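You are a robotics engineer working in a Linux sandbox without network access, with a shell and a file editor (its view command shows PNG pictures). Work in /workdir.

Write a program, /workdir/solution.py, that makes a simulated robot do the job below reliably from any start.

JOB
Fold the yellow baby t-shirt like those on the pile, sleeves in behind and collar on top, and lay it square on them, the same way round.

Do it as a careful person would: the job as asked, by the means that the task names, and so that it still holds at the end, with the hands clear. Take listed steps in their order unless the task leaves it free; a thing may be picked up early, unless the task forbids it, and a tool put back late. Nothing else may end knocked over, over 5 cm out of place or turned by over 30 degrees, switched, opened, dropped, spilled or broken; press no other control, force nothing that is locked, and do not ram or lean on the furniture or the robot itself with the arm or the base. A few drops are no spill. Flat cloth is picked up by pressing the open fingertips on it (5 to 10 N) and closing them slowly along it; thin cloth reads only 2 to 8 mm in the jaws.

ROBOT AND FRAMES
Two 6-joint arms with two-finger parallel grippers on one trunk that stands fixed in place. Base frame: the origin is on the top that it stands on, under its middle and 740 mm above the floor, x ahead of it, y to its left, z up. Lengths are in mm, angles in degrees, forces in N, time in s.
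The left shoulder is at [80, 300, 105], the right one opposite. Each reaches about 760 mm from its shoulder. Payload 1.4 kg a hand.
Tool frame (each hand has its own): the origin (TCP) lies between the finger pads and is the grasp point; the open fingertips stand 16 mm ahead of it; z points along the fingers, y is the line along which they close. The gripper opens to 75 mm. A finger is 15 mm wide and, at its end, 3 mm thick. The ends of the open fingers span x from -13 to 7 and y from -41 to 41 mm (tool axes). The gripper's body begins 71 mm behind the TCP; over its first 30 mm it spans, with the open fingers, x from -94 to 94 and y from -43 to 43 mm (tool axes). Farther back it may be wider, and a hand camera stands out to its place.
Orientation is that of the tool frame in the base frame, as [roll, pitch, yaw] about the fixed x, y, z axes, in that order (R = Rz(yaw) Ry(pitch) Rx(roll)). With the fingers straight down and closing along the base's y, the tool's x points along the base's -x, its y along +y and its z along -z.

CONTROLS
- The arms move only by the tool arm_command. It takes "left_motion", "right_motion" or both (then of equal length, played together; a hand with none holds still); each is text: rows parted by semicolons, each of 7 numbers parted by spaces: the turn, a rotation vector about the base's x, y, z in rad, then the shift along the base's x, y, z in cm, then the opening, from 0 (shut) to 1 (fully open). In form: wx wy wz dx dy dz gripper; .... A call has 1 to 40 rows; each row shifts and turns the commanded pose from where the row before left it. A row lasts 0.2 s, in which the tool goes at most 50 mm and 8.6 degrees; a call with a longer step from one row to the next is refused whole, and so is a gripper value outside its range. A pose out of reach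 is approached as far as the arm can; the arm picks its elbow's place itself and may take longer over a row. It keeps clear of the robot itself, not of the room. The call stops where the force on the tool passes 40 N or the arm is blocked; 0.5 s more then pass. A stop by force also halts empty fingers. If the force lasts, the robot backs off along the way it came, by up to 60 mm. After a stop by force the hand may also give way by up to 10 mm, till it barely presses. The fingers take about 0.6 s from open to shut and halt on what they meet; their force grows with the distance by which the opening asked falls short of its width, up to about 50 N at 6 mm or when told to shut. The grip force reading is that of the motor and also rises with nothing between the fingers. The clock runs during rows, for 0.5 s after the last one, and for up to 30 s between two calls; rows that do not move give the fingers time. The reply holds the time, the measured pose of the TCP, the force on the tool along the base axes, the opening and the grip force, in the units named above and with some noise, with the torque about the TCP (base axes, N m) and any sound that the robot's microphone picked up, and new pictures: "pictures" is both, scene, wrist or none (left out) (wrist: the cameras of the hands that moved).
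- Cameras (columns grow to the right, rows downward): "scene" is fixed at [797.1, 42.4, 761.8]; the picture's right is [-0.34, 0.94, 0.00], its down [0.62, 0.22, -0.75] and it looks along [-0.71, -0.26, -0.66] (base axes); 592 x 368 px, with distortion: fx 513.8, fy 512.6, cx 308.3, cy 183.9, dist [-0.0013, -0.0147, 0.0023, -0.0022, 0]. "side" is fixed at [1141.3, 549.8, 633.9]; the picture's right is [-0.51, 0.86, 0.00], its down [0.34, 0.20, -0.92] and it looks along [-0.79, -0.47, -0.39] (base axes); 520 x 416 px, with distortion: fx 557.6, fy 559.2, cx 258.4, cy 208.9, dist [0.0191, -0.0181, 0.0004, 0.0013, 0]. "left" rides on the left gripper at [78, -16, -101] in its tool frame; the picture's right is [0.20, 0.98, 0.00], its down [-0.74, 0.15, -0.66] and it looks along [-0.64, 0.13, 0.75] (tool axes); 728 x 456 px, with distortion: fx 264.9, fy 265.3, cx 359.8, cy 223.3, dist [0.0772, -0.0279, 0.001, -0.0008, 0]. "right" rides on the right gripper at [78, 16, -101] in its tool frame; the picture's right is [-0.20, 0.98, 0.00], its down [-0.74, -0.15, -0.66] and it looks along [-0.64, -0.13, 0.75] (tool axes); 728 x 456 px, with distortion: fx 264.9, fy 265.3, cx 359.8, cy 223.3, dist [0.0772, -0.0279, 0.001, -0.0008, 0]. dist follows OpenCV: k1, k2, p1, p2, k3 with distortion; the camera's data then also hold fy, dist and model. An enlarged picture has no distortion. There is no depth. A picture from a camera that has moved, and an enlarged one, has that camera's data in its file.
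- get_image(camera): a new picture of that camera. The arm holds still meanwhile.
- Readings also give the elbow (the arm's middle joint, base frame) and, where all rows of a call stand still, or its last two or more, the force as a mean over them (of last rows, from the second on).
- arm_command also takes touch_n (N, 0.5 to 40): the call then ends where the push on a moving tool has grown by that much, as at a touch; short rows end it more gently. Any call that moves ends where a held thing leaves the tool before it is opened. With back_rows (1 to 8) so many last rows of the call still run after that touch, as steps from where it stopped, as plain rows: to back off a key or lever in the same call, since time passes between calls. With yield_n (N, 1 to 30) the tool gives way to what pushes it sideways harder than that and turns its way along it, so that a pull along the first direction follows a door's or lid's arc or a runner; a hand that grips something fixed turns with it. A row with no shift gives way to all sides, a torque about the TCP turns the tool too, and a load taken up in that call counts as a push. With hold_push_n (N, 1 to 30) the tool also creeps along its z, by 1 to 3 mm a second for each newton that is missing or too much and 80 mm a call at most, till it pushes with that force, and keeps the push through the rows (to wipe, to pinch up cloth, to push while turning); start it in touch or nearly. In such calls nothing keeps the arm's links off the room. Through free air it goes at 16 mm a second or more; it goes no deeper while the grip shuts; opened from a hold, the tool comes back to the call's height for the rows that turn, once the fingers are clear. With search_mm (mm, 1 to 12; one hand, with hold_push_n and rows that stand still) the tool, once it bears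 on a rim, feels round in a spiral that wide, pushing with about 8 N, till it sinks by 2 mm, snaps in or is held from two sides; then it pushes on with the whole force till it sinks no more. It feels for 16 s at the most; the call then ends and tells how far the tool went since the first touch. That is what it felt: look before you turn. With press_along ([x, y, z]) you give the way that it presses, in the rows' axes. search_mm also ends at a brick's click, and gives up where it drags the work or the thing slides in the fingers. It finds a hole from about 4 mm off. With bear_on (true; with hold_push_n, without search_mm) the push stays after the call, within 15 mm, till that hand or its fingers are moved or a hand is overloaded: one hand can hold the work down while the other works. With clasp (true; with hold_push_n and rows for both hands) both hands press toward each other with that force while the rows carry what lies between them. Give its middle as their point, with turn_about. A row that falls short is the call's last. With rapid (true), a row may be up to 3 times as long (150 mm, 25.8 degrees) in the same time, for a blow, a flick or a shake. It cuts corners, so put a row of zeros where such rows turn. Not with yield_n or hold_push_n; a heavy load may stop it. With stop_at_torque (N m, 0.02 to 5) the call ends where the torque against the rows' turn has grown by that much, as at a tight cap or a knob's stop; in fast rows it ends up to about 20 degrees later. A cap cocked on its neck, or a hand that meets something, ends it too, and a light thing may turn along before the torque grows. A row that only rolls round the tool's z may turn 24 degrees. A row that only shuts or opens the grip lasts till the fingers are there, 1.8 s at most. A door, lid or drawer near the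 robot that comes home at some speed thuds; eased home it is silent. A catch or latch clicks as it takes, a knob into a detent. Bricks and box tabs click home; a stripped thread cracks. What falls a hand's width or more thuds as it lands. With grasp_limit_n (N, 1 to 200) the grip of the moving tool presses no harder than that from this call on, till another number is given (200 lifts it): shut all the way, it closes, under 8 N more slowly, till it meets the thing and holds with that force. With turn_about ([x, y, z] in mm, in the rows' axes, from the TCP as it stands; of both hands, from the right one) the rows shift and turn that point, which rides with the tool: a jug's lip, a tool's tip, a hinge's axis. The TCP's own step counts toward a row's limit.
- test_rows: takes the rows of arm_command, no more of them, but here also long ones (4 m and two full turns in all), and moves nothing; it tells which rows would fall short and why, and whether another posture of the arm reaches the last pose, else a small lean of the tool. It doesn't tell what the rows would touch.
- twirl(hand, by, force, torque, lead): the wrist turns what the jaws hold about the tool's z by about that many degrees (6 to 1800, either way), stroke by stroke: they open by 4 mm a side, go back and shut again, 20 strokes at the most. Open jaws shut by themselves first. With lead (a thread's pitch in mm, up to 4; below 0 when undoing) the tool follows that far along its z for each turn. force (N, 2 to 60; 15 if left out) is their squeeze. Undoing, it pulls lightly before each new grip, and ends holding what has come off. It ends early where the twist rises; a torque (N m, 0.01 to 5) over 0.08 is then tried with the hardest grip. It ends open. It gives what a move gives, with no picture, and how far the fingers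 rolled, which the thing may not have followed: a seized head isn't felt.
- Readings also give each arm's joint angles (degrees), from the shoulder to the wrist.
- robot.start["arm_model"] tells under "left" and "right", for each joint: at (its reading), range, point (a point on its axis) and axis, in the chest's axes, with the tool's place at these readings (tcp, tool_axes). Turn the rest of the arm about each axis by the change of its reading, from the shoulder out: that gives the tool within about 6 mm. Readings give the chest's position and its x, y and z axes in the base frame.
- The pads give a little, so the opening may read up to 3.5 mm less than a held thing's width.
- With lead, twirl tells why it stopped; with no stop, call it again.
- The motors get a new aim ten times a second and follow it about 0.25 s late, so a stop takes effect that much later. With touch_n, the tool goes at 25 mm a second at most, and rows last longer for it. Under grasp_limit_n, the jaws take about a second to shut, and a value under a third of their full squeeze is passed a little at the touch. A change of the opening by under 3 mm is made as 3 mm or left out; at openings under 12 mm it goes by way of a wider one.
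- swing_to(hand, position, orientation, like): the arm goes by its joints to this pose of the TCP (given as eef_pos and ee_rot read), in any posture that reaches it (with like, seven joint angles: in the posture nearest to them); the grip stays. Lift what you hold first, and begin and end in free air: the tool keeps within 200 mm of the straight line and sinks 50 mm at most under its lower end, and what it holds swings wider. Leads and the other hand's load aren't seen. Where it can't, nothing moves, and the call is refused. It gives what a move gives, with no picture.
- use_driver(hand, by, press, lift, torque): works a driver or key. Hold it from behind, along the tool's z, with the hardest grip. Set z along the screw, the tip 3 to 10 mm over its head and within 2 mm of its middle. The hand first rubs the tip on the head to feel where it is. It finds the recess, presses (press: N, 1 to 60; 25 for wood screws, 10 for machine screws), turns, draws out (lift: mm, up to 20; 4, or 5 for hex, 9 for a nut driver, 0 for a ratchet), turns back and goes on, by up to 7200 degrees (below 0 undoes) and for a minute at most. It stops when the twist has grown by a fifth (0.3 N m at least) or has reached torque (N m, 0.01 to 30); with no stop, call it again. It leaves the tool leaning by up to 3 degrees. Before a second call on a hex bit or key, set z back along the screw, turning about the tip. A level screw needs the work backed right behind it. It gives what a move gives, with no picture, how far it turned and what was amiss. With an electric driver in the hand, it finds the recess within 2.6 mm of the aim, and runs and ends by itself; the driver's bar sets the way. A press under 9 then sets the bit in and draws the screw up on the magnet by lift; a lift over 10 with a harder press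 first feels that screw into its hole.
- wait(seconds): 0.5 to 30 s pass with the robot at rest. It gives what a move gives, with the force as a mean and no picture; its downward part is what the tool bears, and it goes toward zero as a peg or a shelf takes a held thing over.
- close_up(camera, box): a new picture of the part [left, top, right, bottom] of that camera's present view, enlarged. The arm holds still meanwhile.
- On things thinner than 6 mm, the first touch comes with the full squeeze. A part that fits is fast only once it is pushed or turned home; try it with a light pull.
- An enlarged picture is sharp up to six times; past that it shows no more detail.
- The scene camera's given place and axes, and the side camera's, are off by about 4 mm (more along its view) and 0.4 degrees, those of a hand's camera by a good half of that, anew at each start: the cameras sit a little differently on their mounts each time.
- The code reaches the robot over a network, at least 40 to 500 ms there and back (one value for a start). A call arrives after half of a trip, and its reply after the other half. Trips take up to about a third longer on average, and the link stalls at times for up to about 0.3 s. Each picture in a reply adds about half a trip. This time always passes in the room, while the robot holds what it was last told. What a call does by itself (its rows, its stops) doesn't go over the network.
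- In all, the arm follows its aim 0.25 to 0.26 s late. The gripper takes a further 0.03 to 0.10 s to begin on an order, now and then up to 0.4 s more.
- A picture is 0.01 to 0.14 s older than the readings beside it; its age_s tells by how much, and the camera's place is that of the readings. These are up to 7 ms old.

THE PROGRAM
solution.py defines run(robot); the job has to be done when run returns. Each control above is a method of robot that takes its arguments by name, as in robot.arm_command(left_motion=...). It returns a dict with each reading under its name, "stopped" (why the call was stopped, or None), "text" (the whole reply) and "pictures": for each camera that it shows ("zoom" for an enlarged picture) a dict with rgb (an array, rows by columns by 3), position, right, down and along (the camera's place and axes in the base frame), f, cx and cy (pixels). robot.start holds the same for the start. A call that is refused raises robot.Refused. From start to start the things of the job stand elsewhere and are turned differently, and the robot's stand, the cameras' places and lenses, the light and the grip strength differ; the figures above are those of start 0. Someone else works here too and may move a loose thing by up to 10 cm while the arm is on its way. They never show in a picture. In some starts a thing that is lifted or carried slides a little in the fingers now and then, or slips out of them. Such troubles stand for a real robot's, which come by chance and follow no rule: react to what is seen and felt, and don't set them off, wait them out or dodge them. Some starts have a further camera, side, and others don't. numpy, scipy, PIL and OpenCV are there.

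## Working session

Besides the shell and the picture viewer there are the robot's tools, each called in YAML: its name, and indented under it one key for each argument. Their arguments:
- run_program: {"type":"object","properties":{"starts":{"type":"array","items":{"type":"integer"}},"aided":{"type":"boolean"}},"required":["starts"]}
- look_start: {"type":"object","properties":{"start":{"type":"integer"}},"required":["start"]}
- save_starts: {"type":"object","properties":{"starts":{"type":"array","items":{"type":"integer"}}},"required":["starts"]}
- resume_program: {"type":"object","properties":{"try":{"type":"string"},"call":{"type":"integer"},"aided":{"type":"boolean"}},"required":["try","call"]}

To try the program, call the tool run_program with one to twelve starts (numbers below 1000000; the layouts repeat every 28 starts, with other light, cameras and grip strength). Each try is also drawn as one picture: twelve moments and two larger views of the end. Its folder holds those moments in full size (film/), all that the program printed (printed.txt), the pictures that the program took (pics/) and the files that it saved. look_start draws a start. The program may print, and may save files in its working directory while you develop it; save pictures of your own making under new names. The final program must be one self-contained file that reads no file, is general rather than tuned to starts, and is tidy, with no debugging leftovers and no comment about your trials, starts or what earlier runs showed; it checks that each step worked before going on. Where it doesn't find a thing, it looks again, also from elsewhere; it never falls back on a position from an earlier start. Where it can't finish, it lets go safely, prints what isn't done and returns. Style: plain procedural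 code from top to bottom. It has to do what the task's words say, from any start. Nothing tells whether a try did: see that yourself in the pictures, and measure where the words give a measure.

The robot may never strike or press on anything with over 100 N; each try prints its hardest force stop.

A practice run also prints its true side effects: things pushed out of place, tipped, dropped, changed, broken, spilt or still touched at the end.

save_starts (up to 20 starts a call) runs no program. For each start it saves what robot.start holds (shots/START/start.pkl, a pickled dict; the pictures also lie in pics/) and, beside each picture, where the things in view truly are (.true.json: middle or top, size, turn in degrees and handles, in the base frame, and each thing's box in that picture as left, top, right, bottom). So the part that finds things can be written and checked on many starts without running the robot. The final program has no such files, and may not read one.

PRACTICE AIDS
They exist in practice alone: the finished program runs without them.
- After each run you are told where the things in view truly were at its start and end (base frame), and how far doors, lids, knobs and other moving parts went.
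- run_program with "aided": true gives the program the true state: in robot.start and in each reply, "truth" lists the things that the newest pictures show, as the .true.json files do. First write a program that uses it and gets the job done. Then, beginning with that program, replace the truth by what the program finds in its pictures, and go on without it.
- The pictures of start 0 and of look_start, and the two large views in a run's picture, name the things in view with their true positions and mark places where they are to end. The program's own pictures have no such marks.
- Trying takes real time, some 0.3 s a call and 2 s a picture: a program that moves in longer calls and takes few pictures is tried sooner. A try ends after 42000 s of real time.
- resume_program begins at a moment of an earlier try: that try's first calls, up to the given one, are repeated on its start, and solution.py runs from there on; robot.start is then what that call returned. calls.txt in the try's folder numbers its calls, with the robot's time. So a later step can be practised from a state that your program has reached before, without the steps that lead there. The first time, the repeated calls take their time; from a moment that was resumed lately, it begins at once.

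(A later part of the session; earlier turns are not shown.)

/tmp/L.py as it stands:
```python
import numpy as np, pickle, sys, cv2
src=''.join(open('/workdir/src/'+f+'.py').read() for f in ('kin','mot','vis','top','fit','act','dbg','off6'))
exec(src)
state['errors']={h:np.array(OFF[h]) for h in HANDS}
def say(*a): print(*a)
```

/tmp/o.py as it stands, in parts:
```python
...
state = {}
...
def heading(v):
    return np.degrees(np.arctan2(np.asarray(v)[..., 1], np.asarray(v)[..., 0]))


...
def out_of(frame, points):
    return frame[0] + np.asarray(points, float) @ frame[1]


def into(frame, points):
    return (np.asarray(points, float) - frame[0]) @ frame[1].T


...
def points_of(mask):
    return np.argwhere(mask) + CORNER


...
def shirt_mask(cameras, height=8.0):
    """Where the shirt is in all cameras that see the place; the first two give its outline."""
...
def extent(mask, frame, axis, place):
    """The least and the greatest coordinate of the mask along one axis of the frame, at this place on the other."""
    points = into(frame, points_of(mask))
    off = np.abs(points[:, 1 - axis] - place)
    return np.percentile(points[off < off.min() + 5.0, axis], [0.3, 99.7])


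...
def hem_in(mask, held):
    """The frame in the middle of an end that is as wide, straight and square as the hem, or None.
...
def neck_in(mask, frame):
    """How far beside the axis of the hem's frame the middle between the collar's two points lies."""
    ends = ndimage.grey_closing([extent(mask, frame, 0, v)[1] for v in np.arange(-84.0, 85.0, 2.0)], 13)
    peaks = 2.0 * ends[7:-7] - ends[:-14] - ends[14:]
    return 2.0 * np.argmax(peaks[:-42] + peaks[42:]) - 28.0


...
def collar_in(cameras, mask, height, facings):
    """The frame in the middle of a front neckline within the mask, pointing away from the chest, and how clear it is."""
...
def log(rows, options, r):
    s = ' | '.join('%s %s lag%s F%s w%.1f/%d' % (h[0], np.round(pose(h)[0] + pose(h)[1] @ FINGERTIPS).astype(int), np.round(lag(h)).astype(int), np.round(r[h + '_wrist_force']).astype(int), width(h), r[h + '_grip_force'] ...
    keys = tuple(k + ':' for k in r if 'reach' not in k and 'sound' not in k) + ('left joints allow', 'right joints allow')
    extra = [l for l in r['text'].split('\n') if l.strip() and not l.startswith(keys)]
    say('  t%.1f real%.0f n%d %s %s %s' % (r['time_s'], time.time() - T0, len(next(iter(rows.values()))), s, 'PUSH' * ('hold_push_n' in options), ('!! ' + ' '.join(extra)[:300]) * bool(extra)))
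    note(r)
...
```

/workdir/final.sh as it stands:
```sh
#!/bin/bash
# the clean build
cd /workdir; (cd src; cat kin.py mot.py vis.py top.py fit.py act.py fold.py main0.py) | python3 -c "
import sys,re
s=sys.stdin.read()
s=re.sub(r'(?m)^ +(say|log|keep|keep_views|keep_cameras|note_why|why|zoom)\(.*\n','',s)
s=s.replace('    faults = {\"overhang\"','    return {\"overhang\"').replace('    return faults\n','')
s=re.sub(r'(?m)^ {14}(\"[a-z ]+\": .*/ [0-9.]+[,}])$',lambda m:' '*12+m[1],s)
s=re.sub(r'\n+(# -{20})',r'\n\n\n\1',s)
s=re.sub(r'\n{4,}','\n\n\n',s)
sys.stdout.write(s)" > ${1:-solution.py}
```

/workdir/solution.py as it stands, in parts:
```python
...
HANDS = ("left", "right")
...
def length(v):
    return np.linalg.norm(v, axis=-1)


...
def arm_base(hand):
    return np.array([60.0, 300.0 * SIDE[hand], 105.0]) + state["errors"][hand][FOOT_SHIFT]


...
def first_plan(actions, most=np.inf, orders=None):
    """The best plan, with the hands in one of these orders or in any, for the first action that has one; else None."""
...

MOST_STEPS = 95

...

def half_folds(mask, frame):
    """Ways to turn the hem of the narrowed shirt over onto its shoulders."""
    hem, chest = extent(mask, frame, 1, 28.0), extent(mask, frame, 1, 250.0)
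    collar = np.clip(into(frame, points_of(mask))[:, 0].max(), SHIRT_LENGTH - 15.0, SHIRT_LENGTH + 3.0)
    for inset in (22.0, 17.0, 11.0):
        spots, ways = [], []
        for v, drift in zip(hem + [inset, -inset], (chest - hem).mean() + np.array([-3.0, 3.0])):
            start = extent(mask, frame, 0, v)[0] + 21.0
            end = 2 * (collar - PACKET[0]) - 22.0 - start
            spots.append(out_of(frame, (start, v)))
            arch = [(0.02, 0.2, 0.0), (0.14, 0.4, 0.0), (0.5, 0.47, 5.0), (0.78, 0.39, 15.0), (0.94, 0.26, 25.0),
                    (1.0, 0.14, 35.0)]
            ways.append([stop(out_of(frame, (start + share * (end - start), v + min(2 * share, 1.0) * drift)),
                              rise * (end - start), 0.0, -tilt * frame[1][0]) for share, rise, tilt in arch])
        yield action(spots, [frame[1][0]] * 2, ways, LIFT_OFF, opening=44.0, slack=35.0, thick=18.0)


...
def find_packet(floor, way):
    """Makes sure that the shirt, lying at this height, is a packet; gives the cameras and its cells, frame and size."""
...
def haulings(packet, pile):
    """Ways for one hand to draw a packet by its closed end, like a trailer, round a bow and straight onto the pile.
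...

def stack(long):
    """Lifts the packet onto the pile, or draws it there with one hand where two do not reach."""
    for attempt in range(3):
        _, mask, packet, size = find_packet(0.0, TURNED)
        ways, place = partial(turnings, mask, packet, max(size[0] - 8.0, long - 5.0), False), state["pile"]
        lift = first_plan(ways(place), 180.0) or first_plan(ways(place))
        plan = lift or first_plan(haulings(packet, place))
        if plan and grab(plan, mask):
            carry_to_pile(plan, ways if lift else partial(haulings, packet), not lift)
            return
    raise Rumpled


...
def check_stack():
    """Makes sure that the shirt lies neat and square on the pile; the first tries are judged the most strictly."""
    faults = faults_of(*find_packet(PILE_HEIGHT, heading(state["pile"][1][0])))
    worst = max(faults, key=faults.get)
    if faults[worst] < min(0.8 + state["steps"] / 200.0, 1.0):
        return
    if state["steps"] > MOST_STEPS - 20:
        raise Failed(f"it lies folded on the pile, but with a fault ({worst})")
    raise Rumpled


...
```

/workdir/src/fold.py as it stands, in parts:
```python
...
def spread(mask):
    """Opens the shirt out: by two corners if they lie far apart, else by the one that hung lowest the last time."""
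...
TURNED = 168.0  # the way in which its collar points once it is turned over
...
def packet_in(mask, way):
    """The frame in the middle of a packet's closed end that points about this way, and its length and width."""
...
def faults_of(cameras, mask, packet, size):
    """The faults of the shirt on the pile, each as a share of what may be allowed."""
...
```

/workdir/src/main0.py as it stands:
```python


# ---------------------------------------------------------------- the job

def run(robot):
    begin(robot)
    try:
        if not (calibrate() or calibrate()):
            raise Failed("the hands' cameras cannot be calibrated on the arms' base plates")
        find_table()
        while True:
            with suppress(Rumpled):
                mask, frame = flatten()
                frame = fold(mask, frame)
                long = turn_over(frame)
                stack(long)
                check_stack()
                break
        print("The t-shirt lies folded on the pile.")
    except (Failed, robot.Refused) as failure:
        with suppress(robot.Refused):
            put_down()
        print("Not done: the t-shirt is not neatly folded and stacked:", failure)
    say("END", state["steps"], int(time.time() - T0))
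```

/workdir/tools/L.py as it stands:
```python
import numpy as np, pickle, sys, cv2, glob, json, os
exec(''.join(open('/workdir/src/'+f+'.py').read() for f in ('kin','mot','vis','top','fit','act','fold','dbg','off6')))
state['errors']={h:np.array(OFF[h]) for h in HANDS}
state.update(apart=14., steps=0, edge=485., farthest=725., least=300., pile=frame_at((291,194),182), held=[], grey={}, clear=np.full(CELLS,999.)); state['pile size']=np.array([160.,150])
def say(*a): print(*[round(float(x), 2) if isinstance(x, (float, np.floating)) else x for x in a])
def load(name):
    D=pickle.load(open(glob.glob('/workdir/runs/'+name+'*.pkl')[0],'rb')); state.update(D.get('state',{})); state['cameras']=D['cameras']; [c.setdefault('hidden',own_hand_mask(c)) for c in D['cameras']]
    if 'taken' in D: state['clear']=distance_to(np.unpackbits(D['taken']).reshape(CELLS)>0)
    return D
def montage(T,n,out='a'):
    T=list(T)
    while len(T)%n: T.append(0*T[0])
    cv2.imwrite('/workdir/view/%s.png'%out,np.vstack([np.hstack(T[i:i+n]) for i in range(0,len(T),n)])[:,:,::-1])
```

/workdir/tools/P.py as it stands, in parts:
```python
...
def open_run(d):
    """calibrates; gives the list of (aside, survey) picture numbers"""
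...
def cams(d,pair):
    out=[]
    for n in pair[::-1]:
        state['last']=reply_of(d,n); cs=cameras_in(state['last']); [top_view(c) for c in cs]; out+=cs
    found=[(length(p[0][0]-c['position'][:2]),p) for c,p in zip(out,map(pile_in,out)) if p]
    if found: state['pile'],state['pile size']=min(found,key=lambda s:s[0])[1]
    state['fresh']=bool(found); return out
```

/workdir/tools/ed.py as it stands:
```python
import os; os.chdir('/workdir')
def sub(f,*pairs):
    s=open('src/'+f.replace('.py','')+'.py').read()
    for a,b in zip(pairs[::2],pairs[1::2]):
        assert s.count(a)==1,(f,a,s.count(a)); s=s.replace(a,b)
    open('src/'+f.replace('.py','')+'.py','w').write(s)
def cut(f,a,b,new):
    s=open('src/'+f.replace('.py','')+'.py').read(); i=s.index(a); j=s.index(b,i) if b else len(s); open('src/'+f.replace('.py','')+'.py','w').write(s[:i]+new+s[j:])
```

View /workdir/view/a.png

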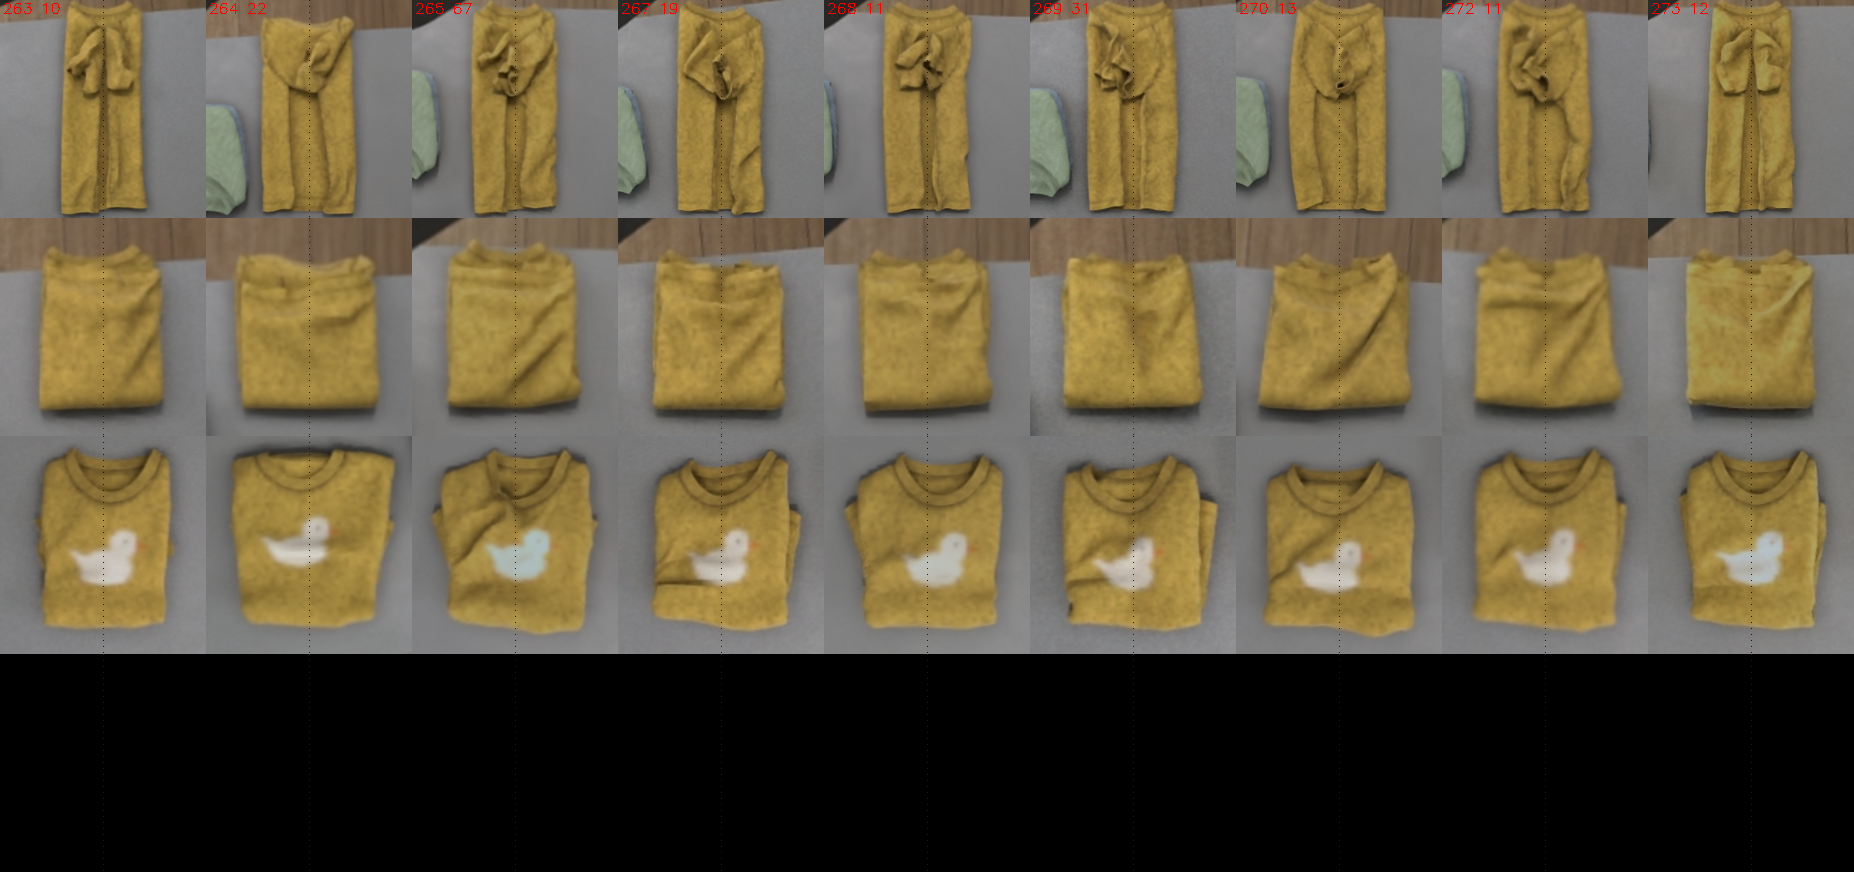

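```bash
cd /workdir; cat > tools/hl6.py <<'E'
# stores the masks of strip, face-down, face-up and result of each cycle
exec(open('/workdir/tools/P.py').read())
say=lambda *a:None
for a in sys.argv[1:]:
    r,ns=a.split(':'); d=glob.glob('/workdir/runs/*_start'+r)[-1]; P=open_run(d)
    for n in map(int,ns.split(',')):
        n=n or len(P); D={}
        for k,i in (('half',5),('strip',4),('down',3),('up',2),('end',1)):
            D[k]=cams(d,P[n-i])
        D['state']={k:v for k,v in state.items() if k not in('last','cameras','clear')}
        pickle.dump(D,open('/tmp/cy/%s_%02d.pkl'%(r,n),'wb'))
E
mkdir -p /tmp/cy; (python3 tools/hl6.py 322:39 327:19,35,52,66,80 343:12,26,40 331:14 350:14 355:14 263:0 264:0 265:0 267:0 268:0 266:0 274:0 &); python3 tools/hl6.py 275:25,39 287:14,29,43,58,73 299:11,24 294:13 303:13 315:16 269:0 270:0 272:0 273:0 271:18,32,44,58; sleep 10
cat > tools/hl7.py <<'E'
exec(open('/workdir/tools/L.py').read())
keep=zoom=lambda *a,**k:None; say=lambda *a:None; X=[]
for f in sorted(glob.glob('/tmp/cy/*.pkl')):
    D=pickle.load(open(f,'rb')); state.update(D['state']); pile=state['pile']
    ms=shirt_mask(D['strip'],9.); ps,ss=packet_in(ms,0.); neck=neck_in(ms,ps)
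    e=np.array([extent(ms,ps,1,u) for u in (30,100,165,230,280)])
    C=D['up']; m=shirt_mask(C,18.); packet,size=packet_in(m,TURNED); col,cl=collar_in(C,m,25.,heading(packet[1][0])+np.array([-15.,0,15])); c1=into(packet,out_of(col,(-20,0)))[1]
    E=D['end']; m2=shirt_mask(E,58.); p2,s2=packet_in(m2,heading(pile[1][0])); c2=into(p2,out_of(collar_in(E,m2,65.,heading(p2[1][0])+np.array([-15.,0,15]))[0],(-20,0)))[1]
    F=faults_of(E,m2,p2,s2); w=max(F,key=F.get)
    own=into((points_of(m).mean(0),packet[1]),points_of(m)); so=np.abs(np.percentile(own[:,1],[99.8,0.2]))-np.sqrt(3)*own[:,1].std()
    print(f[8:14],'W' if pile[0][1]<0 else ' ','neck',int(neck),'L',e[:,1],'R',-e[:,0],'| up',round(c1),'clear %.2f'%cl,so,size,'| end',round(c2),w,round(F[w],2))
    X.append([pile[0][1]<0,neck,*e[:,1],*-e[:,0],c1,c2,F[w],cl,*so,*size])
np.save('/tmp/cy.npy',np.array(X,float))
E
python3 tools/hl7.py; grep -A9 "turn_over" runs/077_start259/log.txt runs/076_start243/log.txt runs/077_start251/log.txt runs/077_start252/log.txt | cut -c1-190 | grep -E " n[0-9]+ |KEPT"
```

```text
263_10   neck -16 L [64. 64. 62. 60. 55.] R [67. 63. 62. 61. 63.] | up -10 clear 1.09 [3. 1.] [179. 134.] | end -3 part sticking out 0.67
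264_22   neck -16 L [73. 75. 74. 71. 73.] R [74. 75. 72. 70. 68.] | up 9 clear 0.99 [5. 5.] [181. 165.] | end 15 collar aside 0.75
265_67   neck -4 L [65. 68. 67. 66. 65.] R [68. 67. 68. 67. 64.] | up -12 clear 0.73 [11.  2.] [183. 164.] | end -7 gaps in the outline 0.45
266_16 W neck -12 L [66. 67. 65. 62. 72.] R [64. 66. 67. 67. 63.] | up 5 clear 0.82 [5. 5.] [154. 157.] | end -5 collar hidden 0.74
267_19   neck 14 L [65. 67. 69. 67. 66.] R [70. 64. 66. 69. 66.] | up 4 clear 0.95 [4. 3.] [179. 147.] | end -8 shortfall 0.59
268_11   neck 22 L [62. 67. 69. 66. 63.] R [69. 66. 62. 66. 72.] | up -16 clear 1.10 [12.  1.] [172. 158.] | end -10 collar aside 0.68
269_31   neck -16 L [69. 72. 70. 68. 70.] R [67. 72. 70. 70. 66.] | up 7 clear 0.99 [3. 5.] [173. 154.] | end 10 pile uncovered 0.62
270_13   neck -6 L [70. 78. 79. 76. 70.] R [75. 76. 75. 76. 75.] | up 5 clear 1.02 [2. 1.] [171. 153.] | end 9 collar aside 0.52
271_18 W neck 0 L [68. 74. 76. 75. 72.] R [75. 71. 70. 75. 81.] | up 1 clear 0.94 [7. 6.] [174. 177.] | end -11 collar aside 1.22
271_32 W neck -14 L [67. 68. 64. 62. 59.] R [68. 67. 64. 62. 62.] | up -16 clear 0.92 [5. 1.] [164. 142.] | end -24 collar aside 1.75
271_44 W neck 12 L [65. 65. 67. 65. 62.] R [67. 61. 63. 65. 67.] | up -8 clear 0.88 [9. 5.] [183. 150.] | end -26 collar aside 2.47
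271_58 W neck 16 L [65. 69. 70. 66. 65.] R [73. 64. 66. 67. 69.] | up -2 clear 0.94 [5. 1.] [176. 145.] | end -8 collar aside 1.06
272_11   neck 16 L [70. 72. 71. 70. 69.] R [69. 72. 72. 70. 68.] | up 1 clear 1.10 [2. 2.] [178. 150.] | end 0 gaps in the outline 0.46
273_12   neck 14 L [68. 67. 64. 61. 59.] R [68. 69. 65. 64. 66.] | up -8 clear 1.07 [7. 2.] [177. 145.] | end -7 overhang 0.61
274_12   neck 14 L [67. 69. 70. 68. 69.] R [70. 64. 67. 69. 70.] | up -8 clear 1.09 [3. 1.] [175. 148.] | end -6 gaps in the outline 0.42
275_25 W neck -16 L [71. 70. 69. 67. 63.] R [70. 71. 69. 65. 65.] | up -12 clear 0.64 [4. 6.] [162. 147.] | end -14 creases 1.44
275_39 W neck -4 L [74. 76. 76. 79. 82.] R [66. 75. 78. 79. 78.] | up -2 clear 0.89 [5. 2.] [161. 167.] | end -5 overhang 0.62
287_14 W neck -8 L [74. 74. 74. 74. 74.] R [70. 75. 75. 72. 77.] | up 15 clear 0.95 [10.  4.] [176. 173.] | end 6 overhang 1.14
287_29 W neck 0 L [70. 69. 68. 67. 67.] R [70. 69. 69. 66. 68.] | up -14 clear 1.05 [6. 1.] [180. 148.] | end -18 collar aside 1.2
287_43 W neck -4 L [67. 66. 65. 65. 65.] R [70. 63. 64. 64. 68.] | up -1 clear 0.92 [4. 1.] [188. 145.] | end -2 creases 1.27
287_58 W neck 2 L [69. 70. 69. 70. 70.] R [73. 66. 64. 67. 73.] | up -4 clear 0.83 [8. 1.] [173. 157.] | end -10 creases 1.03
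287_73 W neck -2 L [69. 70. 70. 69. 68.] R [70. 70. 69. 68. 69.] | up -7 clear 0.97 [5. 3.] [182. 153.] | end -13 creases 0.63
294_13 W neck -2 L [66. 66. 63. 64. 65.] R [66. 62. 66. 65. 65.] | up -5 clear 0.90 [12.  1.] [173. 150.] | end -7 collar hidden 0.69
299_11 W neck 16 L [62. 67. 72. 72. 68.] R [72. 66. 68. 69. 76.] | up -21 clear 0.97 [ 4. 12.] [187. 168.] | end -25 collar aside 1.87
299_24 W neck 14 L [67. 69. 68. 66. 62.] R [72. 66. 69. 67. 67.] | up -3 clear 0.90 [2. 2.] [171. 143.] | end -7 wrong size 0.85
303_13 W neck 16 L [71. 68. 68. 70. 69.] R [69. 71. 70. 65. 67.] | up -5 clear 0.84 [3. 6.] [173. 152.] | end -5 part sticking out 0.69
315_16 W neck 4 L [74. 75. 75. 75. 75.] R [73. 75. 75. 75. 75.] | up 3 clear 1.02 [ 1. 14.] [171. 170.] | end -1 turned 0.48
322_39 W neck -10 L [67. 66. 63. 63. 60.] R [64. 65. 64. 59. 57.] | up 13 clear 0.70 [ 7. 11.] [165. 152.] | end 13 creases 0.96
327_19 W neck 16 L [68. 72. 71. 69. 66.] R [70. 68. 71. 66. 73.] | up -15 clear 0.78 [9. 3.] [167. 163.] | end -20 collar aside 1.1
327_35 W neck -16 L [67. 66. 62. 60. 56.] R [69. 66. 62. 59. 57.] | up -3 clear 0.87 [6. 3.] [178. 140.] | end -16 creases 1.84
327_52 W neck -16 L [69. 70. 68. 67. 64.] R [73. 69. 66. 69. 66.] | up -16 clear 0.78 [12.  1.] [175. 153.] | end -18 creases 1.35
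327_66 W neck 12 L [63. 65. 66. 64. 61.] R [67. 64. 65. 64. 66.] | up -11 clear 0.89 [11.  0.] [174. 156.] | end -22 creases 1.79
327_80 W neck -16 L [68. 69. 65. 61. 57.] R [72. 66. 66. 65. 64.] | up -5 clear 0.98 [10.  6.] [185. 155.] | end -10 creases 1.96
331_14 W neck -12 L [65. 64. 62. 59. 58.] R [65. 63. 62. 60. 60.] | up -1 clear 0.88 [9. 3.] [176. 141.] | end -3 part sticking out 0.87
343_12 W neck 2 L [69. 69. 68. 65. 66.] R [70. 68. 68. 67. 68.] | up -9 clear 0.89 [9. 2.] [162. 153.] | end -21 turned 2.03
343_26 W neck -22 L [65. 65. 65. 63. 62.] R [67. 66. 63. 64. 65.] | up -15 clear 1.01 [15. -0.] [177. 161.] | end -15 creases 2.26
343_40 W neck -18 L [72. 69. 67. 68. 74.] R [67. 72. 70. 70. 68.] | up 16 clear 0.94 [4. 3.] [161. 156.] | end 16 collar aside 1.11
350_14 W neck 6 L [75. 74. 71. 70. 68.] R [73. 74. 73. 71. 71.] | up 3 clear 0.96 [2. 4.] [174. 149.] | end -1 wrong size 0.62
355_14 W neck 12 L [66. 67. 67. 65. 62.] R [71. 67. 65. 63. 67.] | up -5 clear 1.02 [5. 5.] [177. 156.] | end -6 collar aside 0.58
runs/077_start259/log.txt:KEPT top10_turn_over t 283.5 area 23005 cost 60 [[[491, -76, 8], [485, -25, 18], [407, 7, 17], [396, -28, 26]], [491, -50, 2], 43] {1: [125, -557, -89], 0: [121, -5
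runs/077_start259/log.txt-  t288.3 real1772 n15 l [335   6 105] lag[ 1  0 -3] F[-2  1  0] w56.6/0 | r [ 331 -101  104] lag[4 0 0] F[1 0 2] w56.2/0  
runs/077_start259/log.txt-  t289.7 real1774 n2 r [ 328 -102   54] lag[ 7  1 -1] F[0 0 1] w56.2/0 | l [334   9  50] lag[ 2 -3  1] F[0 0 1] w56.6/0  
runs/077_start259/log.txt-  t290.8 real1783 n2 r [ 336 -100   12] lag[ 5  0 -3] F[0 1 2] w56.2/0 | l [336   5   7] lag[ 2 -1 -1] F[-1  1  1] w56.6/0  
runs/077_start259/log.txt-  t293.4 real1849 n10 r [369 -86   8] lag[ -4 -10  -5] F[ 0  0 11] w6.6/24 | l [366  -3   3] lag[-4  6 -5] F[-4  3 12] w7.4/19 PUSH 
runs/077_start259/log.txt-  t296.1 real1910 n10 r [ 501 -141  180] lag[ 0 -5  4] F[3 1 2] w6.6/23 | l [524 -38 184] lag[ 0 -1  1] F[-5  2 -2] w6.6/16  
runs/077_start259/log.txt-  t297.7 real1950 n4 r [214 -87  86] lag[2 0 1] F[0 1 0] w6.6/23 | l [239  19  86] lag[-1  2  0] F[-1  0  0] w6.6/15  
runs/077_start259/log.txt-  t299.4 real1994 n5 r [ 349 -111   22] lag[-6 -2  8] F[-2  1  0] w6.6/22 | l [370  -5  28] lag[-5  0  1] F[-4  1 -1] w6.6/16  
runs/077_start259/log.txt-  t301.1 real2024 n5 r [ 378 -120   85] lag[-2 -1  7] F[ 1  0 -2] w35.9/0 | l [403 -11  82] lag[-4 -1  6] F[ 1  0 -2] w35.5/0  
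runs/076_start243/log.txt:KEPT top09_turn_over t 264.9 area 24381 cost 48 [[[496, -74, 6], [483, -14, 15], [411, 17, 17], [450, -72, 15]], [502, -40, 2], 44] {1: [139, -537, -86], 0: [135, -
runs/076_start243/log.txt-  t269.8 real2195 n15 l [341  11 105] lag[ 2  1 -3] F[0 1 1] w56.4/0 | r [ 339 -100  105] lag[ 3 -1 -2] F[0 0 0] w55.6/0  
runs/076_start243/log.txt-  t271.2 real2197 n2 r [ 336 -103   54] lag[ 6  3 -1] F[-1  0  1] w55.6/0 | l [338  15  52] lag[ 5 -3 -1] F[0 0 1] w56.4/0  
runs/076_start243/log.txt-  t272.3 real2206 n2 r [342 -99  10] lag[ 5  1 -2] F[0 0 2] w55.6/0 | l [344  12   8] lag[ 3 -2 -1] F[-1 -1  3] w56.4/0  
runs/076_start243/log.txt-  t275.1 real2271 n10 r [375 -89   4] lag[-4 -9 -5] F[-4 -1 10] w7.8/22 | l [373   1   0] lag[-3  4 -5] F[-4  3 11] w7.0/19 PUSH 
runs/076_start243/log.txt-  t277.8 real2330 n10 r [ 502 -147  183] lag[-1 -3  2] F[-4  0 -4] w7.3/19 | l [527 -39 183] lag[-2  2  2] F[-6  3 -3] w6.8/17  
runs/076_start243/log.txt-  t279.6 real2366 n4 r [217 -89  85] lag[-2  0  2] F[-1  0  1] w7.3/18 | l [242  21  87] lag[-3  3  0] F[-1 -1  0] w6.8/16  
runs/076_start243/log.txt-  t281.5 real2406 n5 r [ 346 -115   27] lag[-4 -1  3] F[-4  1  0] w7.3/17 | l [369  -6  28] lag[-3  4  1] F[-6  2 -1] w6.8/16  
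runs/076_start243/log.txt-  t283.4 real2436 n5 r [ 376 -125   86] lag[-1  1  6] F[ 2  0 -1] w36.2/0 | l [404 -10  83] lag[-4  0  5] F[ 5 -3  1] w35.9/0  
runs/077_start251/log.txt:KEPT top10_turn_over t 307.8 area 21838 cost 48 [[[455, -59, 7], [461, 4, 13], [374, -72, 12], [386, -65, 23]], [477, -24, 2], 44] {1: [252, 256, 95], 0: [256, 254,
runs/077_start251/log.txt-  t312.6 real1775 n15 l [313  19 104] lag[ 2 -2 -2] F[1 1 2] w55.9/0 | r [310 -83 107] lag[ 5  1 -3] F[-2  0  1] w56.3/0  
runs/077_start251/log.txt-  t313.9 real1778 n2 r [311 -84  54] lag[ 4  2 -2] F[0 1 2] w56.3/0 | l [310  23  49] lag[ 4 -6  2] F[0 0 1] w55.9/0  
runs/077_start251/log.txt-  t314.9 real1785 n2 r [317 -82  12] lag[ 2  1 -3] F[0 0 1] w56.3/0 | l [315  17   8] lag[ 3 -4  0] F[0 1 2] w55.9/0  
runs/077_start251/log.txt-  t317.6 real1840 n10 r [344 -72  -2] lag[-2 -7 -5] F[-5 -4 11] w7.6/21 | l [344   3   3] lag[-2  6 -5] F[-1  2 13] w8.4/16 PUSH 
runs/077_start251/log.txt-  t320.5 real1917 n11 r [ 502 -138  186] lag[ 0 -4  4] F[2 2 1] w7.3/19 | l [523 -42 188] lag[ 0 -2  3] F[ 0 -2  1] w7.8/13  
runs/077_start251/log.txt-  t322.2 real1958 n4 r [221 -82  86] lag[-5  1  1] F[0 1 1] w7.1/19 | l [240  20  87] lag[-2 -3  0] F[ 0 -1  1] w7.6/12  
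runs/077_start251/log.txt-  t323.9 real1999 n5 r [ 354 -106   27] lag[-8 -3  3] F[-4  0  0] w7.1/18 | l [370  -9  30] lag[-3 -1  2] F[-5  1  0] w7.6/12  
runs/077_start251/log.txt-  t325.6 real2027 n5 r [ 385 -118   87] lag[-5  2  5] F[ 0  1 -2] w36.1/0 | l [404 -16  83] lag[-3 -2  5] F[ 1  0 -2] w36.1/0  
runs/077_start252/log.txt:KEPT top10_turn_over t 297.6 area 20210 cost 54 [[[459, -39, 5], [458, -23, 4], [412, -4, 14], [383, -75, 20]], [467, -36, 2], 44] {1: [265, 149, 90], 0: [269, 146,
runs/077_start252/log.txt-  t302.4 real1593 n15 l [308  12 102] lag[2 0 0] F[ 2 -1  1] w55.9/0 | r [309 -78 107] lag[ 2 -1 -2] F[3 1 2] w56.1/0  
runs/077_start252/log.txt-  t303.6 real1595 n2 r [304 -81  54] lag[ 6  1 -1] F[0 0 1] w56.1/0 | l [306  17  51] lag[ 3 -4 -1] F[0 0 1] w55.9/0  
runs/077_start252/log.txt-  t304.6 real1604 n2 r [311 -80  11] lag[ 4  1 -1] F[0 0 2] w56.1/0 | l [311  12   7] lag[ 1 -2 -1] F[0 0 1] w55.9/0  
runs/077_start252/log.txt-  t307.2 real1674 n10 r [343 -65   4] lag[ -3 -10  -5] F[-2 -3 10] w8.0/45 | l [342   1   2] lag[-6  6 -5] F[-5  3 12] w8.5/23 PUSH 
runs/077_start252/log.txt-  t310.0 real1751 n11 r [ 507 -145  187] lag[-4 -7  0] F[-5  0 -2] w7.4/42 | l [522 -61 185] lag[ 0 -1  2] F[-6  2 -3] w7.7/18  
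runs/077_start252/log.txt-  t311.6 real1787 n4 r [223 -84  86] lag[-5 -8  1] F[0 1 4] w7.1/41 | l [242   0  86] lag[-5 -1  2] F[-2  1 -2] w7.6/19  
runs/077_start252/log.txt-  t313.4 real1832 n6 r [ 352 -113   23] lag[-7 -6  6] F[-4  2  1] w7.0/40 | l [368 -30  28] lag[-4  2  3] F[-6  0 -1] w7.6/18  
runs/077_start252/log.txt-  t315.0 real1858 n5 r [ 380 -129   81] lag[-2  3 11] F[ 2  0 -1] w36.0/0 | l [400 -33  83] lag[-2 -2  8] F[-1  0 -1] w35.7/0  
```

```bash
cd /workdir; python3 - <<'E'
import glob,re
for f in sorted(glob.glob('runs/0[67]*/log.txt')):
    L=[l.strip() for l in open(f) if l.startswith(('PACKET','SPREAD','HEM','SIDE','RESULT','END','HALF'))]
    for i,l in enumerate(L[:-1]):
        if l.startswith('PACKET') and L[i+1].startswith('SPREAD'):
            seq=[]
            for x in L[i+1:]:
                seq.append(x.split()[0][:2]+(str(x.count('array')) if x.startswith('SP') else ''))
                if x.startswith(('SIDE','END')): break
            print(f[5:-8],l[:60],' '.join(seq))
E
cat tools/fake.py
```

```text
066_start63 PACKET [  40. -576.] 6.67 [161. 135.] 156.79 0.75 SP1 EN
066_start65 PACKET [383. 203.] -172.96 [162. 185.] 156.49 0.9 SP1 SP2 SP1 SP1 SP2 HE HE SI
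066_start67 PACKET [333. 276.] -166.92 [183. 186.] 172.61 0.82 SP1 SP2 SP1 EN
066_start68 PACKET [297. 151.] 175.69 [166. 188.] 156.3 0.88 SP1 SP2 SP1 SP1 EN
068_start88 PACKET [329. 214.] 171.19 [164. 185.] 153.47 0.83 SP1 SP2 SP1 EN
068_start96 PACKET [313. 150.] -177.35 [175. 169.] 159.49 0.86 SP1 SP2 SP1 SP2 SP2 HE HE EN
068_start98 PACKET [ 139. -517.] 4.09 [138. 162.] 138.08 0.93 SP1 SP1 SP1 SP2 SP1 SP2 HE HE HE SI
069_start113 PACKET [361. 197.] -167.57 [187. 177.] 179.33 0.87 SP1 SP1 SP2 SP1 SP2 SP2 HE HE SI
069_start114 PACKET [346. 229.] -169.1 [188. 186.] 179.91 0.89 SP1 SP2 HE SP2 HE SI
069_start115 PACKET [399. 184.] -178.36 [171. 166.] 162.89 0.9 SP1 SP2 SP2 SP2 EN
069_start120 PACKET [357. 167.] 179.75 [181. 182.] 172.99 0.93 SP1 SP2 SP1 SP1 SP2 HE HE SI
069_start131 PACKET [390. -74.] 167.17 [174. 190.] 166.46 0.84 SP1 SP1 SP2 SP2 SP2 HE HE SI
069_start137 PACKET [323. 202.] -175.89 [173. 193.] 165.11 0.93 SP1 SP2 HE SP2 SP2 SP2 HE HE SP2 SP2 EN
070_start149 PACKET [323. -46.] -6.31 [166. 190.] 166.5 0.87 SP2 SP1 SP1 SP2 SP2 HE HE SI
070_start157 PACKET [306. 145.] -172.24 [176. 178.] 167.77 0.87 SP1 SP2 SP2 SP2 HE SP2 EN
070_start163 PACKET [  10. -512.] -3.77 [175. 165.] 166.91 0.9 SP1 SP1 SP2 SP2 SP2 SP2 SP2 HE EN
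071_start175 PACKET [  42. -555.] -3.28 [167. 159.] 172.22 0.91 SP1 SP2 EN
071_start180 PACKET [311. 143.] -174.83 [174. 178.] 168.32 0.86 SP1 SP2 EN
072_start201 PACKET [319. 203.] -174.32 [173. 187.] 0.89 SP1 SP2 HE SP2 SP2 SP2 SP1 SP1 SP1 SP1 SP1 EN
072_start208 PACKET [277. 133.] 167.24 [167. 219.] 0.83 SP1 SP2 SP1 SP1 SP1 SP2 HE SI
076_start239 PACKET [365. 169.] -176.29 [170. 183.] 0.92 SP1 SP1 SP2 SP2 EN
076_start244 PACKET [372. 160.] 164.94 [173. 182.] 0.86 SP1 SP2 SP2 HE EN
077_start260 PACKET [365. 172.] -179.86 [178. 189.] 0.87 SP1 SP2 SP2 SP2 SP2 HE HE SI
# fake.py PROGRAM RUN : plays a program against a run's saved pictures with ideal arms; writes its commands
import sys,glob,pickle,numpy as np,os
from scipy.spatial.transform import Rotation as R
G={}; exec(open(sys.argv[1]).read(),G)
for n in 'say log keep keep_views keep_cameras note_why zoom'.split():
    if n in G: G[n]=lambda *a,**k:None
d='/workdir/runs/'+sys.argv[2]; ld=lambda f:pickle.load(open(f,'rb'))
tops=[f for f in sorted(glob.glob(d+'/top*.pkl')) if 'pile' not in f]
looks=[c for D in sorted(map(ld,glob.glob(d+'/held*.pkl')+glob.glob(d+'/top*pile.pkl')),key=lambda D:D['time']) for c in D['cameras']]
class Robot:
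    class Refused(Exception): pass
    def __init__(s):
        s.p={'left':np.array([400,297,124.]),'right':np.array([400,-296,130.])}; s.r={h:R.from_euler('xyz',[180,0,180],degrees=True) for h in s.p}; s.w={h:75. for h in s.p}; s.out=[]; s.start=s.reply()
    def reply(s):
        o=dict(text='',stopped=None,pictures={},time_s=0)
        for h in s.p: o.update({h+'_eef_pos':s.p[h].copy(),h+'_ee_rot':s.r[h].as_euler('xyz',degrees=True),h+'_width':max(s.w[h],3.),h+'_grip_force':20})
        return o
    def arm_command(s,**k):
        if len(s.out)==int(os.environ.get('REFUSE',-1)): s.out.append('refused'); raise s.Refused('test')
        for h in s.p:
            for row in filter(None,k.get(h+'_motion','').split(';')):
                v=np.array(row.split(),float); s.r[h]=R.from_rotvec(v[:3])*s.r[h]; s.p[h]=s.p[h]+10*v[3:6]; s.w[h]=75*v[6]
        s.out.append(str([[s.p[h].round().tolist(),s.w[h]] for h in s.p])+str({a:b for a,b in k.items() if 'motion' not in a})); return s.reply()
cur=[-1]; first=[True]
def views_from(goals,opening=0.):
    G['swing'](goals,opening)
    if goals is G['ASIDE']: cur[0]+=1
    if cur[0]>=len(tops): raise G['Failed']('no more pictures')
    c=ld(tops[max(cur[0],0)])['cameras']; return c[2:4] if goals is G['ASIDE'] else c[:2]
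def calibrate(): G['state']['errors']=ld(tops[0])['state']['errors']; return True
G.update(views_from=views_from,calibrate=calibrate,look=lambda n:looks.pop(0))
r=Robot(); G['run'](r); open(sys.argv[3],'w').write('\n'.join(r.out)); print(len(r.out),G['state']['steps'])
```

```bash
cd /workdir; cmp solution.py old/final079.py && diff -rq src old/src079; python3 - <<'E'
exec(open('/workdir/tools/ed.py').read())
sub('fold',
'MOST_STEPS = 95','MOST_STEPS = 115',
'''def half_folds(mask, frame):
    """Ways to turn the hem of the narrowed shirt over onto its shoulders."""
    hem, chest = extent(mask, frame, 1, 28.0), extent(mask, frame, 1, 250.0)
''','''def haul_shear():
    """How far the hem will be drawn aside on the way to the pile: that happens where only one hand reaches it."""
    return 8.0 * any(length(state["pile"][0] - arm_base(hand)[:2]) > 720.0 for hand in HANDS)


def half_folds(mask, frame):
    """Ways to turn the hem of the narrowed shirt over onto its shoulders."""
    hem, chest = extent(mask, frame, 1, 28.0), extent(mask, frame, 1, 250.0) + haul_shear()
''',
'''def stack(long):
''','''def is_lopsided(cameras, mask, packet):
    """Whether the collar of a packet on the table lies too far aside to be in the middle after a haul."""
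    collar, _ = collar_in(cameras, mask, 25.0, heading(packet[1][0]) + np.array([-15.0, 0.0, 15.0]))
    return not -8.5 < into(packet, out_of(collar, (-20.0, 0.0)))[1] < 12.5


def stack(long):
''',
'''        _, mask, packet, size = find_packet(0.0, TURNED)
''','''        cameras, mask, packet, size = find_packet(0.0, TURNED)
''',
'''        plan = lift or first_plan(haulings(packet, place))
''','''        if not lift and state["steps"] < MOST_STEPS - 35 and is_lopsided(cameras, mask, packet):
            raise Rumpled
        plan = lift or first_plan(haulings(packet, place))
''',
'min(0.8 + state["steps"] / 200.0, 1.0)','min(0.85 + state["steps"] / 500.0, 1.0)')
E
./final.sh; awk 'length>120' solution.py | wc -l; diff old/final079.py solution.py | grep -c '^[<>]'
python3 tools/fake.py solution.py 077_start259 /tmp/out2.txt | tail -3; diff /tmp/out.txt /tmp/out2.txt | head -12
python3 tools/fake.py solution.py 076_start243 /tmp/out3.txt | tail -3
python3 tools/fake.py old/final079.py 077_start251 /tmp/out4.txt | tail -3;python3 tools/fake.py solution.py 077_start251 /tmp/out5.txt | tail -3; cmp /tmp/out4.txt /tmp/out5.txt && echo two-hand layout unchanged
```

```text
0
21
The t-shirt lies folded on the pile.
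107 12
75,80c75,80
< [[[180.0, 39.0, 108.0], np.float64(44.0025)], [[155.0, -95.0, 112.0], np.float64(44.0025)]]{'pictures': 'none', 'rapid': True}
< [[[180.0, 39.0, 57.0], np.float64(44.0025)], [[155.0, -95.0, 60.0], np.float64(44.0025)]]{'pictures': 'none'}
< [[[181.0, 39.0, 25.0], np.float64(44.0025)], [[155.0, -95.0, 28.0], np.float64(44.0025)]]{'pictures': 'none'}
< [[[200.0, 31.0, 25.0], np.float64(0.0)], [[175.0, -90.0, 28.0], np.float64(0.0)]]{'hold_push_n': 9.0, 'press_along': [0, 0, -1]}
< [[[460.0, 13.0, 62.0], np.float64(0.0)], [[446.0, -118.0, 63.0], np.float64(0.0)]]{'pictures': 'none'}
< [[[474.0, 13.0, 119.0], np.float64(32.002500000000005)], [[458.0, -119.0, 121.0], np.float64(32.002500000000005)]]{'pictures': 'none'}
---
> [[[181.0, 40.0, 108.0], np.float64(44.0025)], [[154.0, -95.0, 111.0], np.float64(44.0025)]]{'pictures': 'none', 'rapid': True}
> [[[181.0, 40.0, 57.0], np.float64(44.0025)], [[155.0, -95.0, 60.0], np.float64(44.0025)]]{'pictures': 'none'}
> [[[181.0, 39.0, 25.0], np.float64(44.0025)], [[155.0, -94.0, 28.0], np.float64(44.0025)]]{'pictures': 'none'}
> [[[200.0, 31.0, 25.0], np.float64(0.0)], [[175.0, -89.0, 28.0], np.float64(0.0)]]{'hold_push_n': 9.0, 'press_along': [0, 0, -1]}
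Not done: the t-shirt is not neatly folded and stacked: no more pictures
159 19
The t-shirt lies folded on the pile.
105 12
The t-shirt lies folded on the pile.
105 12
two-hand layout unchanged
```

```bash
cd /workdir; sed -n 79p /tmp/out.txt; sed -n 79p /tmp/out2.txt; cat > tools/hl8.py <<'E'
# the check before a haul on stored cycles, and the first spreading plan after it
exec(open('/workdir/tools/L.py').read())
keep=zoom=lambda *a,**k:None; out=[]; say=lambda *a:out.extend(a); lay=lambda plan,*a:out.append(round(plan['cost'])) or 0.
for f in sorted(glob.glob('/tmp/cy/*.pkl')):
    D=pickle.load(open(f,'rb')); state.update(D['state']); C=D['up']; m=shirt_mask(C,18.); packet,size=packet_in(m,TURNED); out.clear()
    bad=haul_shear() and is_lopsided(C,m,packet)
    if bad:
        m=shirt_mask(C,8.); assert not hem_in(m,[])
        for least in (200.,np.inf): state.update(held=[],least=least); spread(m)
    print(f[8:14],haul_shear(),bad,*out)
E
python3 tools/hl8.py | sed 's/array//g' | cut -c1-200
```

```text
[[[460.0, 13.0, 62.0], np.float64(0.0)], [[446.0, -118.0, 63.0], np.float64(0.0)]]{'pictures': 'none'}
[[[461.0, 21.0, 63.0], np.float64(0.0)], [[446.0, -109.0, 63.0], np.float64(0.0)]]{'pictures': 'none'}
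263_10 0.0 0.0
264_22 0.0 0.0
265_67 0.0 0.0
266_16 8.0 False
267_19 0.0 0.0
268_11 0.0 0.0
269_31 0.0 0.0
270_13 0.0 0.0
271_18 8.0 False
271_32 8.0 True SPREAD [(([233.,  21.]), 95)] 0 True 430.0 21 SPREAD [(([233.,  21.]), 95)] 0 True 430.0 21
271_44 8.0 False
271_58 8.0 False
272_11 0.0 0.0
273_12 0.0 0.0
274_12 0.0 0.0
275_25 8.0 True SPREAD [(([217., -88.]), 104)] 0 True 430.0 18 SPREAD [(([217., -88.]), 104)] 0 True 430.0 18
275_39 8.0 False
287_14 8.0 True SPREAD [(([404.,   2.]), 105), (([ 244., -134.]), 123)] 210 True 430.0 22 SPREAD [(([404.,   2.]), 105)] 0 True 430.0 20
287_29 8.0 True SPREAD [(([397.,  -2.]), 101), (([ 206., -100.]), 117)] 215 True 430.0 18 SPREAD [(([397.,  -2.]), 101)] 0 True 430.0 20
287_43 8.0 False
287_58 8.0 False
287_73 8.0 False
294_13 8.0 False
299_11 8.0 True SPREAD [(([223.,  12.]), 98), (([ 375., -134.]), 115)] 211 True 430.0 15 SPREAD [(([223.,  12.]), 98)] 0 True 430.0 16
299_24 8.0 False
303_13 8.0 False
315_16 8.0 False
322_39 8.0 True SPREAD [(([218., -98.]), 86)] 0 True 430.0 17 SPREAD [(([218., -98.]), 86)] 0 True 430.0 17
327_19 8.0 True SPREAD [(([236.,  28.]), 98), (([ 374., -125.]), 120)] 206 True 430.0 16 SPREAD [(([236.,  28.]), 98)] 0 True 430.0 15
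327_35 8.0 False
327_52 8.0 True SPREAD [(([236.,  33.]), 106), (([ 375., -125.]), 104)] 211 True 430.0 15 SPREAD [(([236.,  33.]), 106)] 0 True 430.0 14
327_66 8.0 True SPREAD [(([226.,  34.]), 97), (([ 364., -125.]), 119)] 211 True 430.0 16 SPREAD [(([226.,  34.]), 97)] 0 True 430.0 16
327_80 8.0 False
331_14 8.0 False
343_12 8.0 True SPREAD [(([227.,   8.]), 102)] 0 True 430.0 22 SPREAD [(([227.,   8.]), 102)] 0 True 430.0 22
343_26 8.0 True SPREAD [(([223.,  22.]), 98), (([ 373., -120.]), 125)] 206 True 430.0 22 SPREAD [(([223.,  22.]), 98)] 0 True 430.0 19
343_40 8.0 True SPREAD [(([ 250., -135.]), 102), (([404.,   3.]), 104)] 206 True 430.0 17 SPREAD [(([ 250., -135.]), 102)] 0 True 430.0 18
350_14 8.0 False
355_14 8.0 False
```

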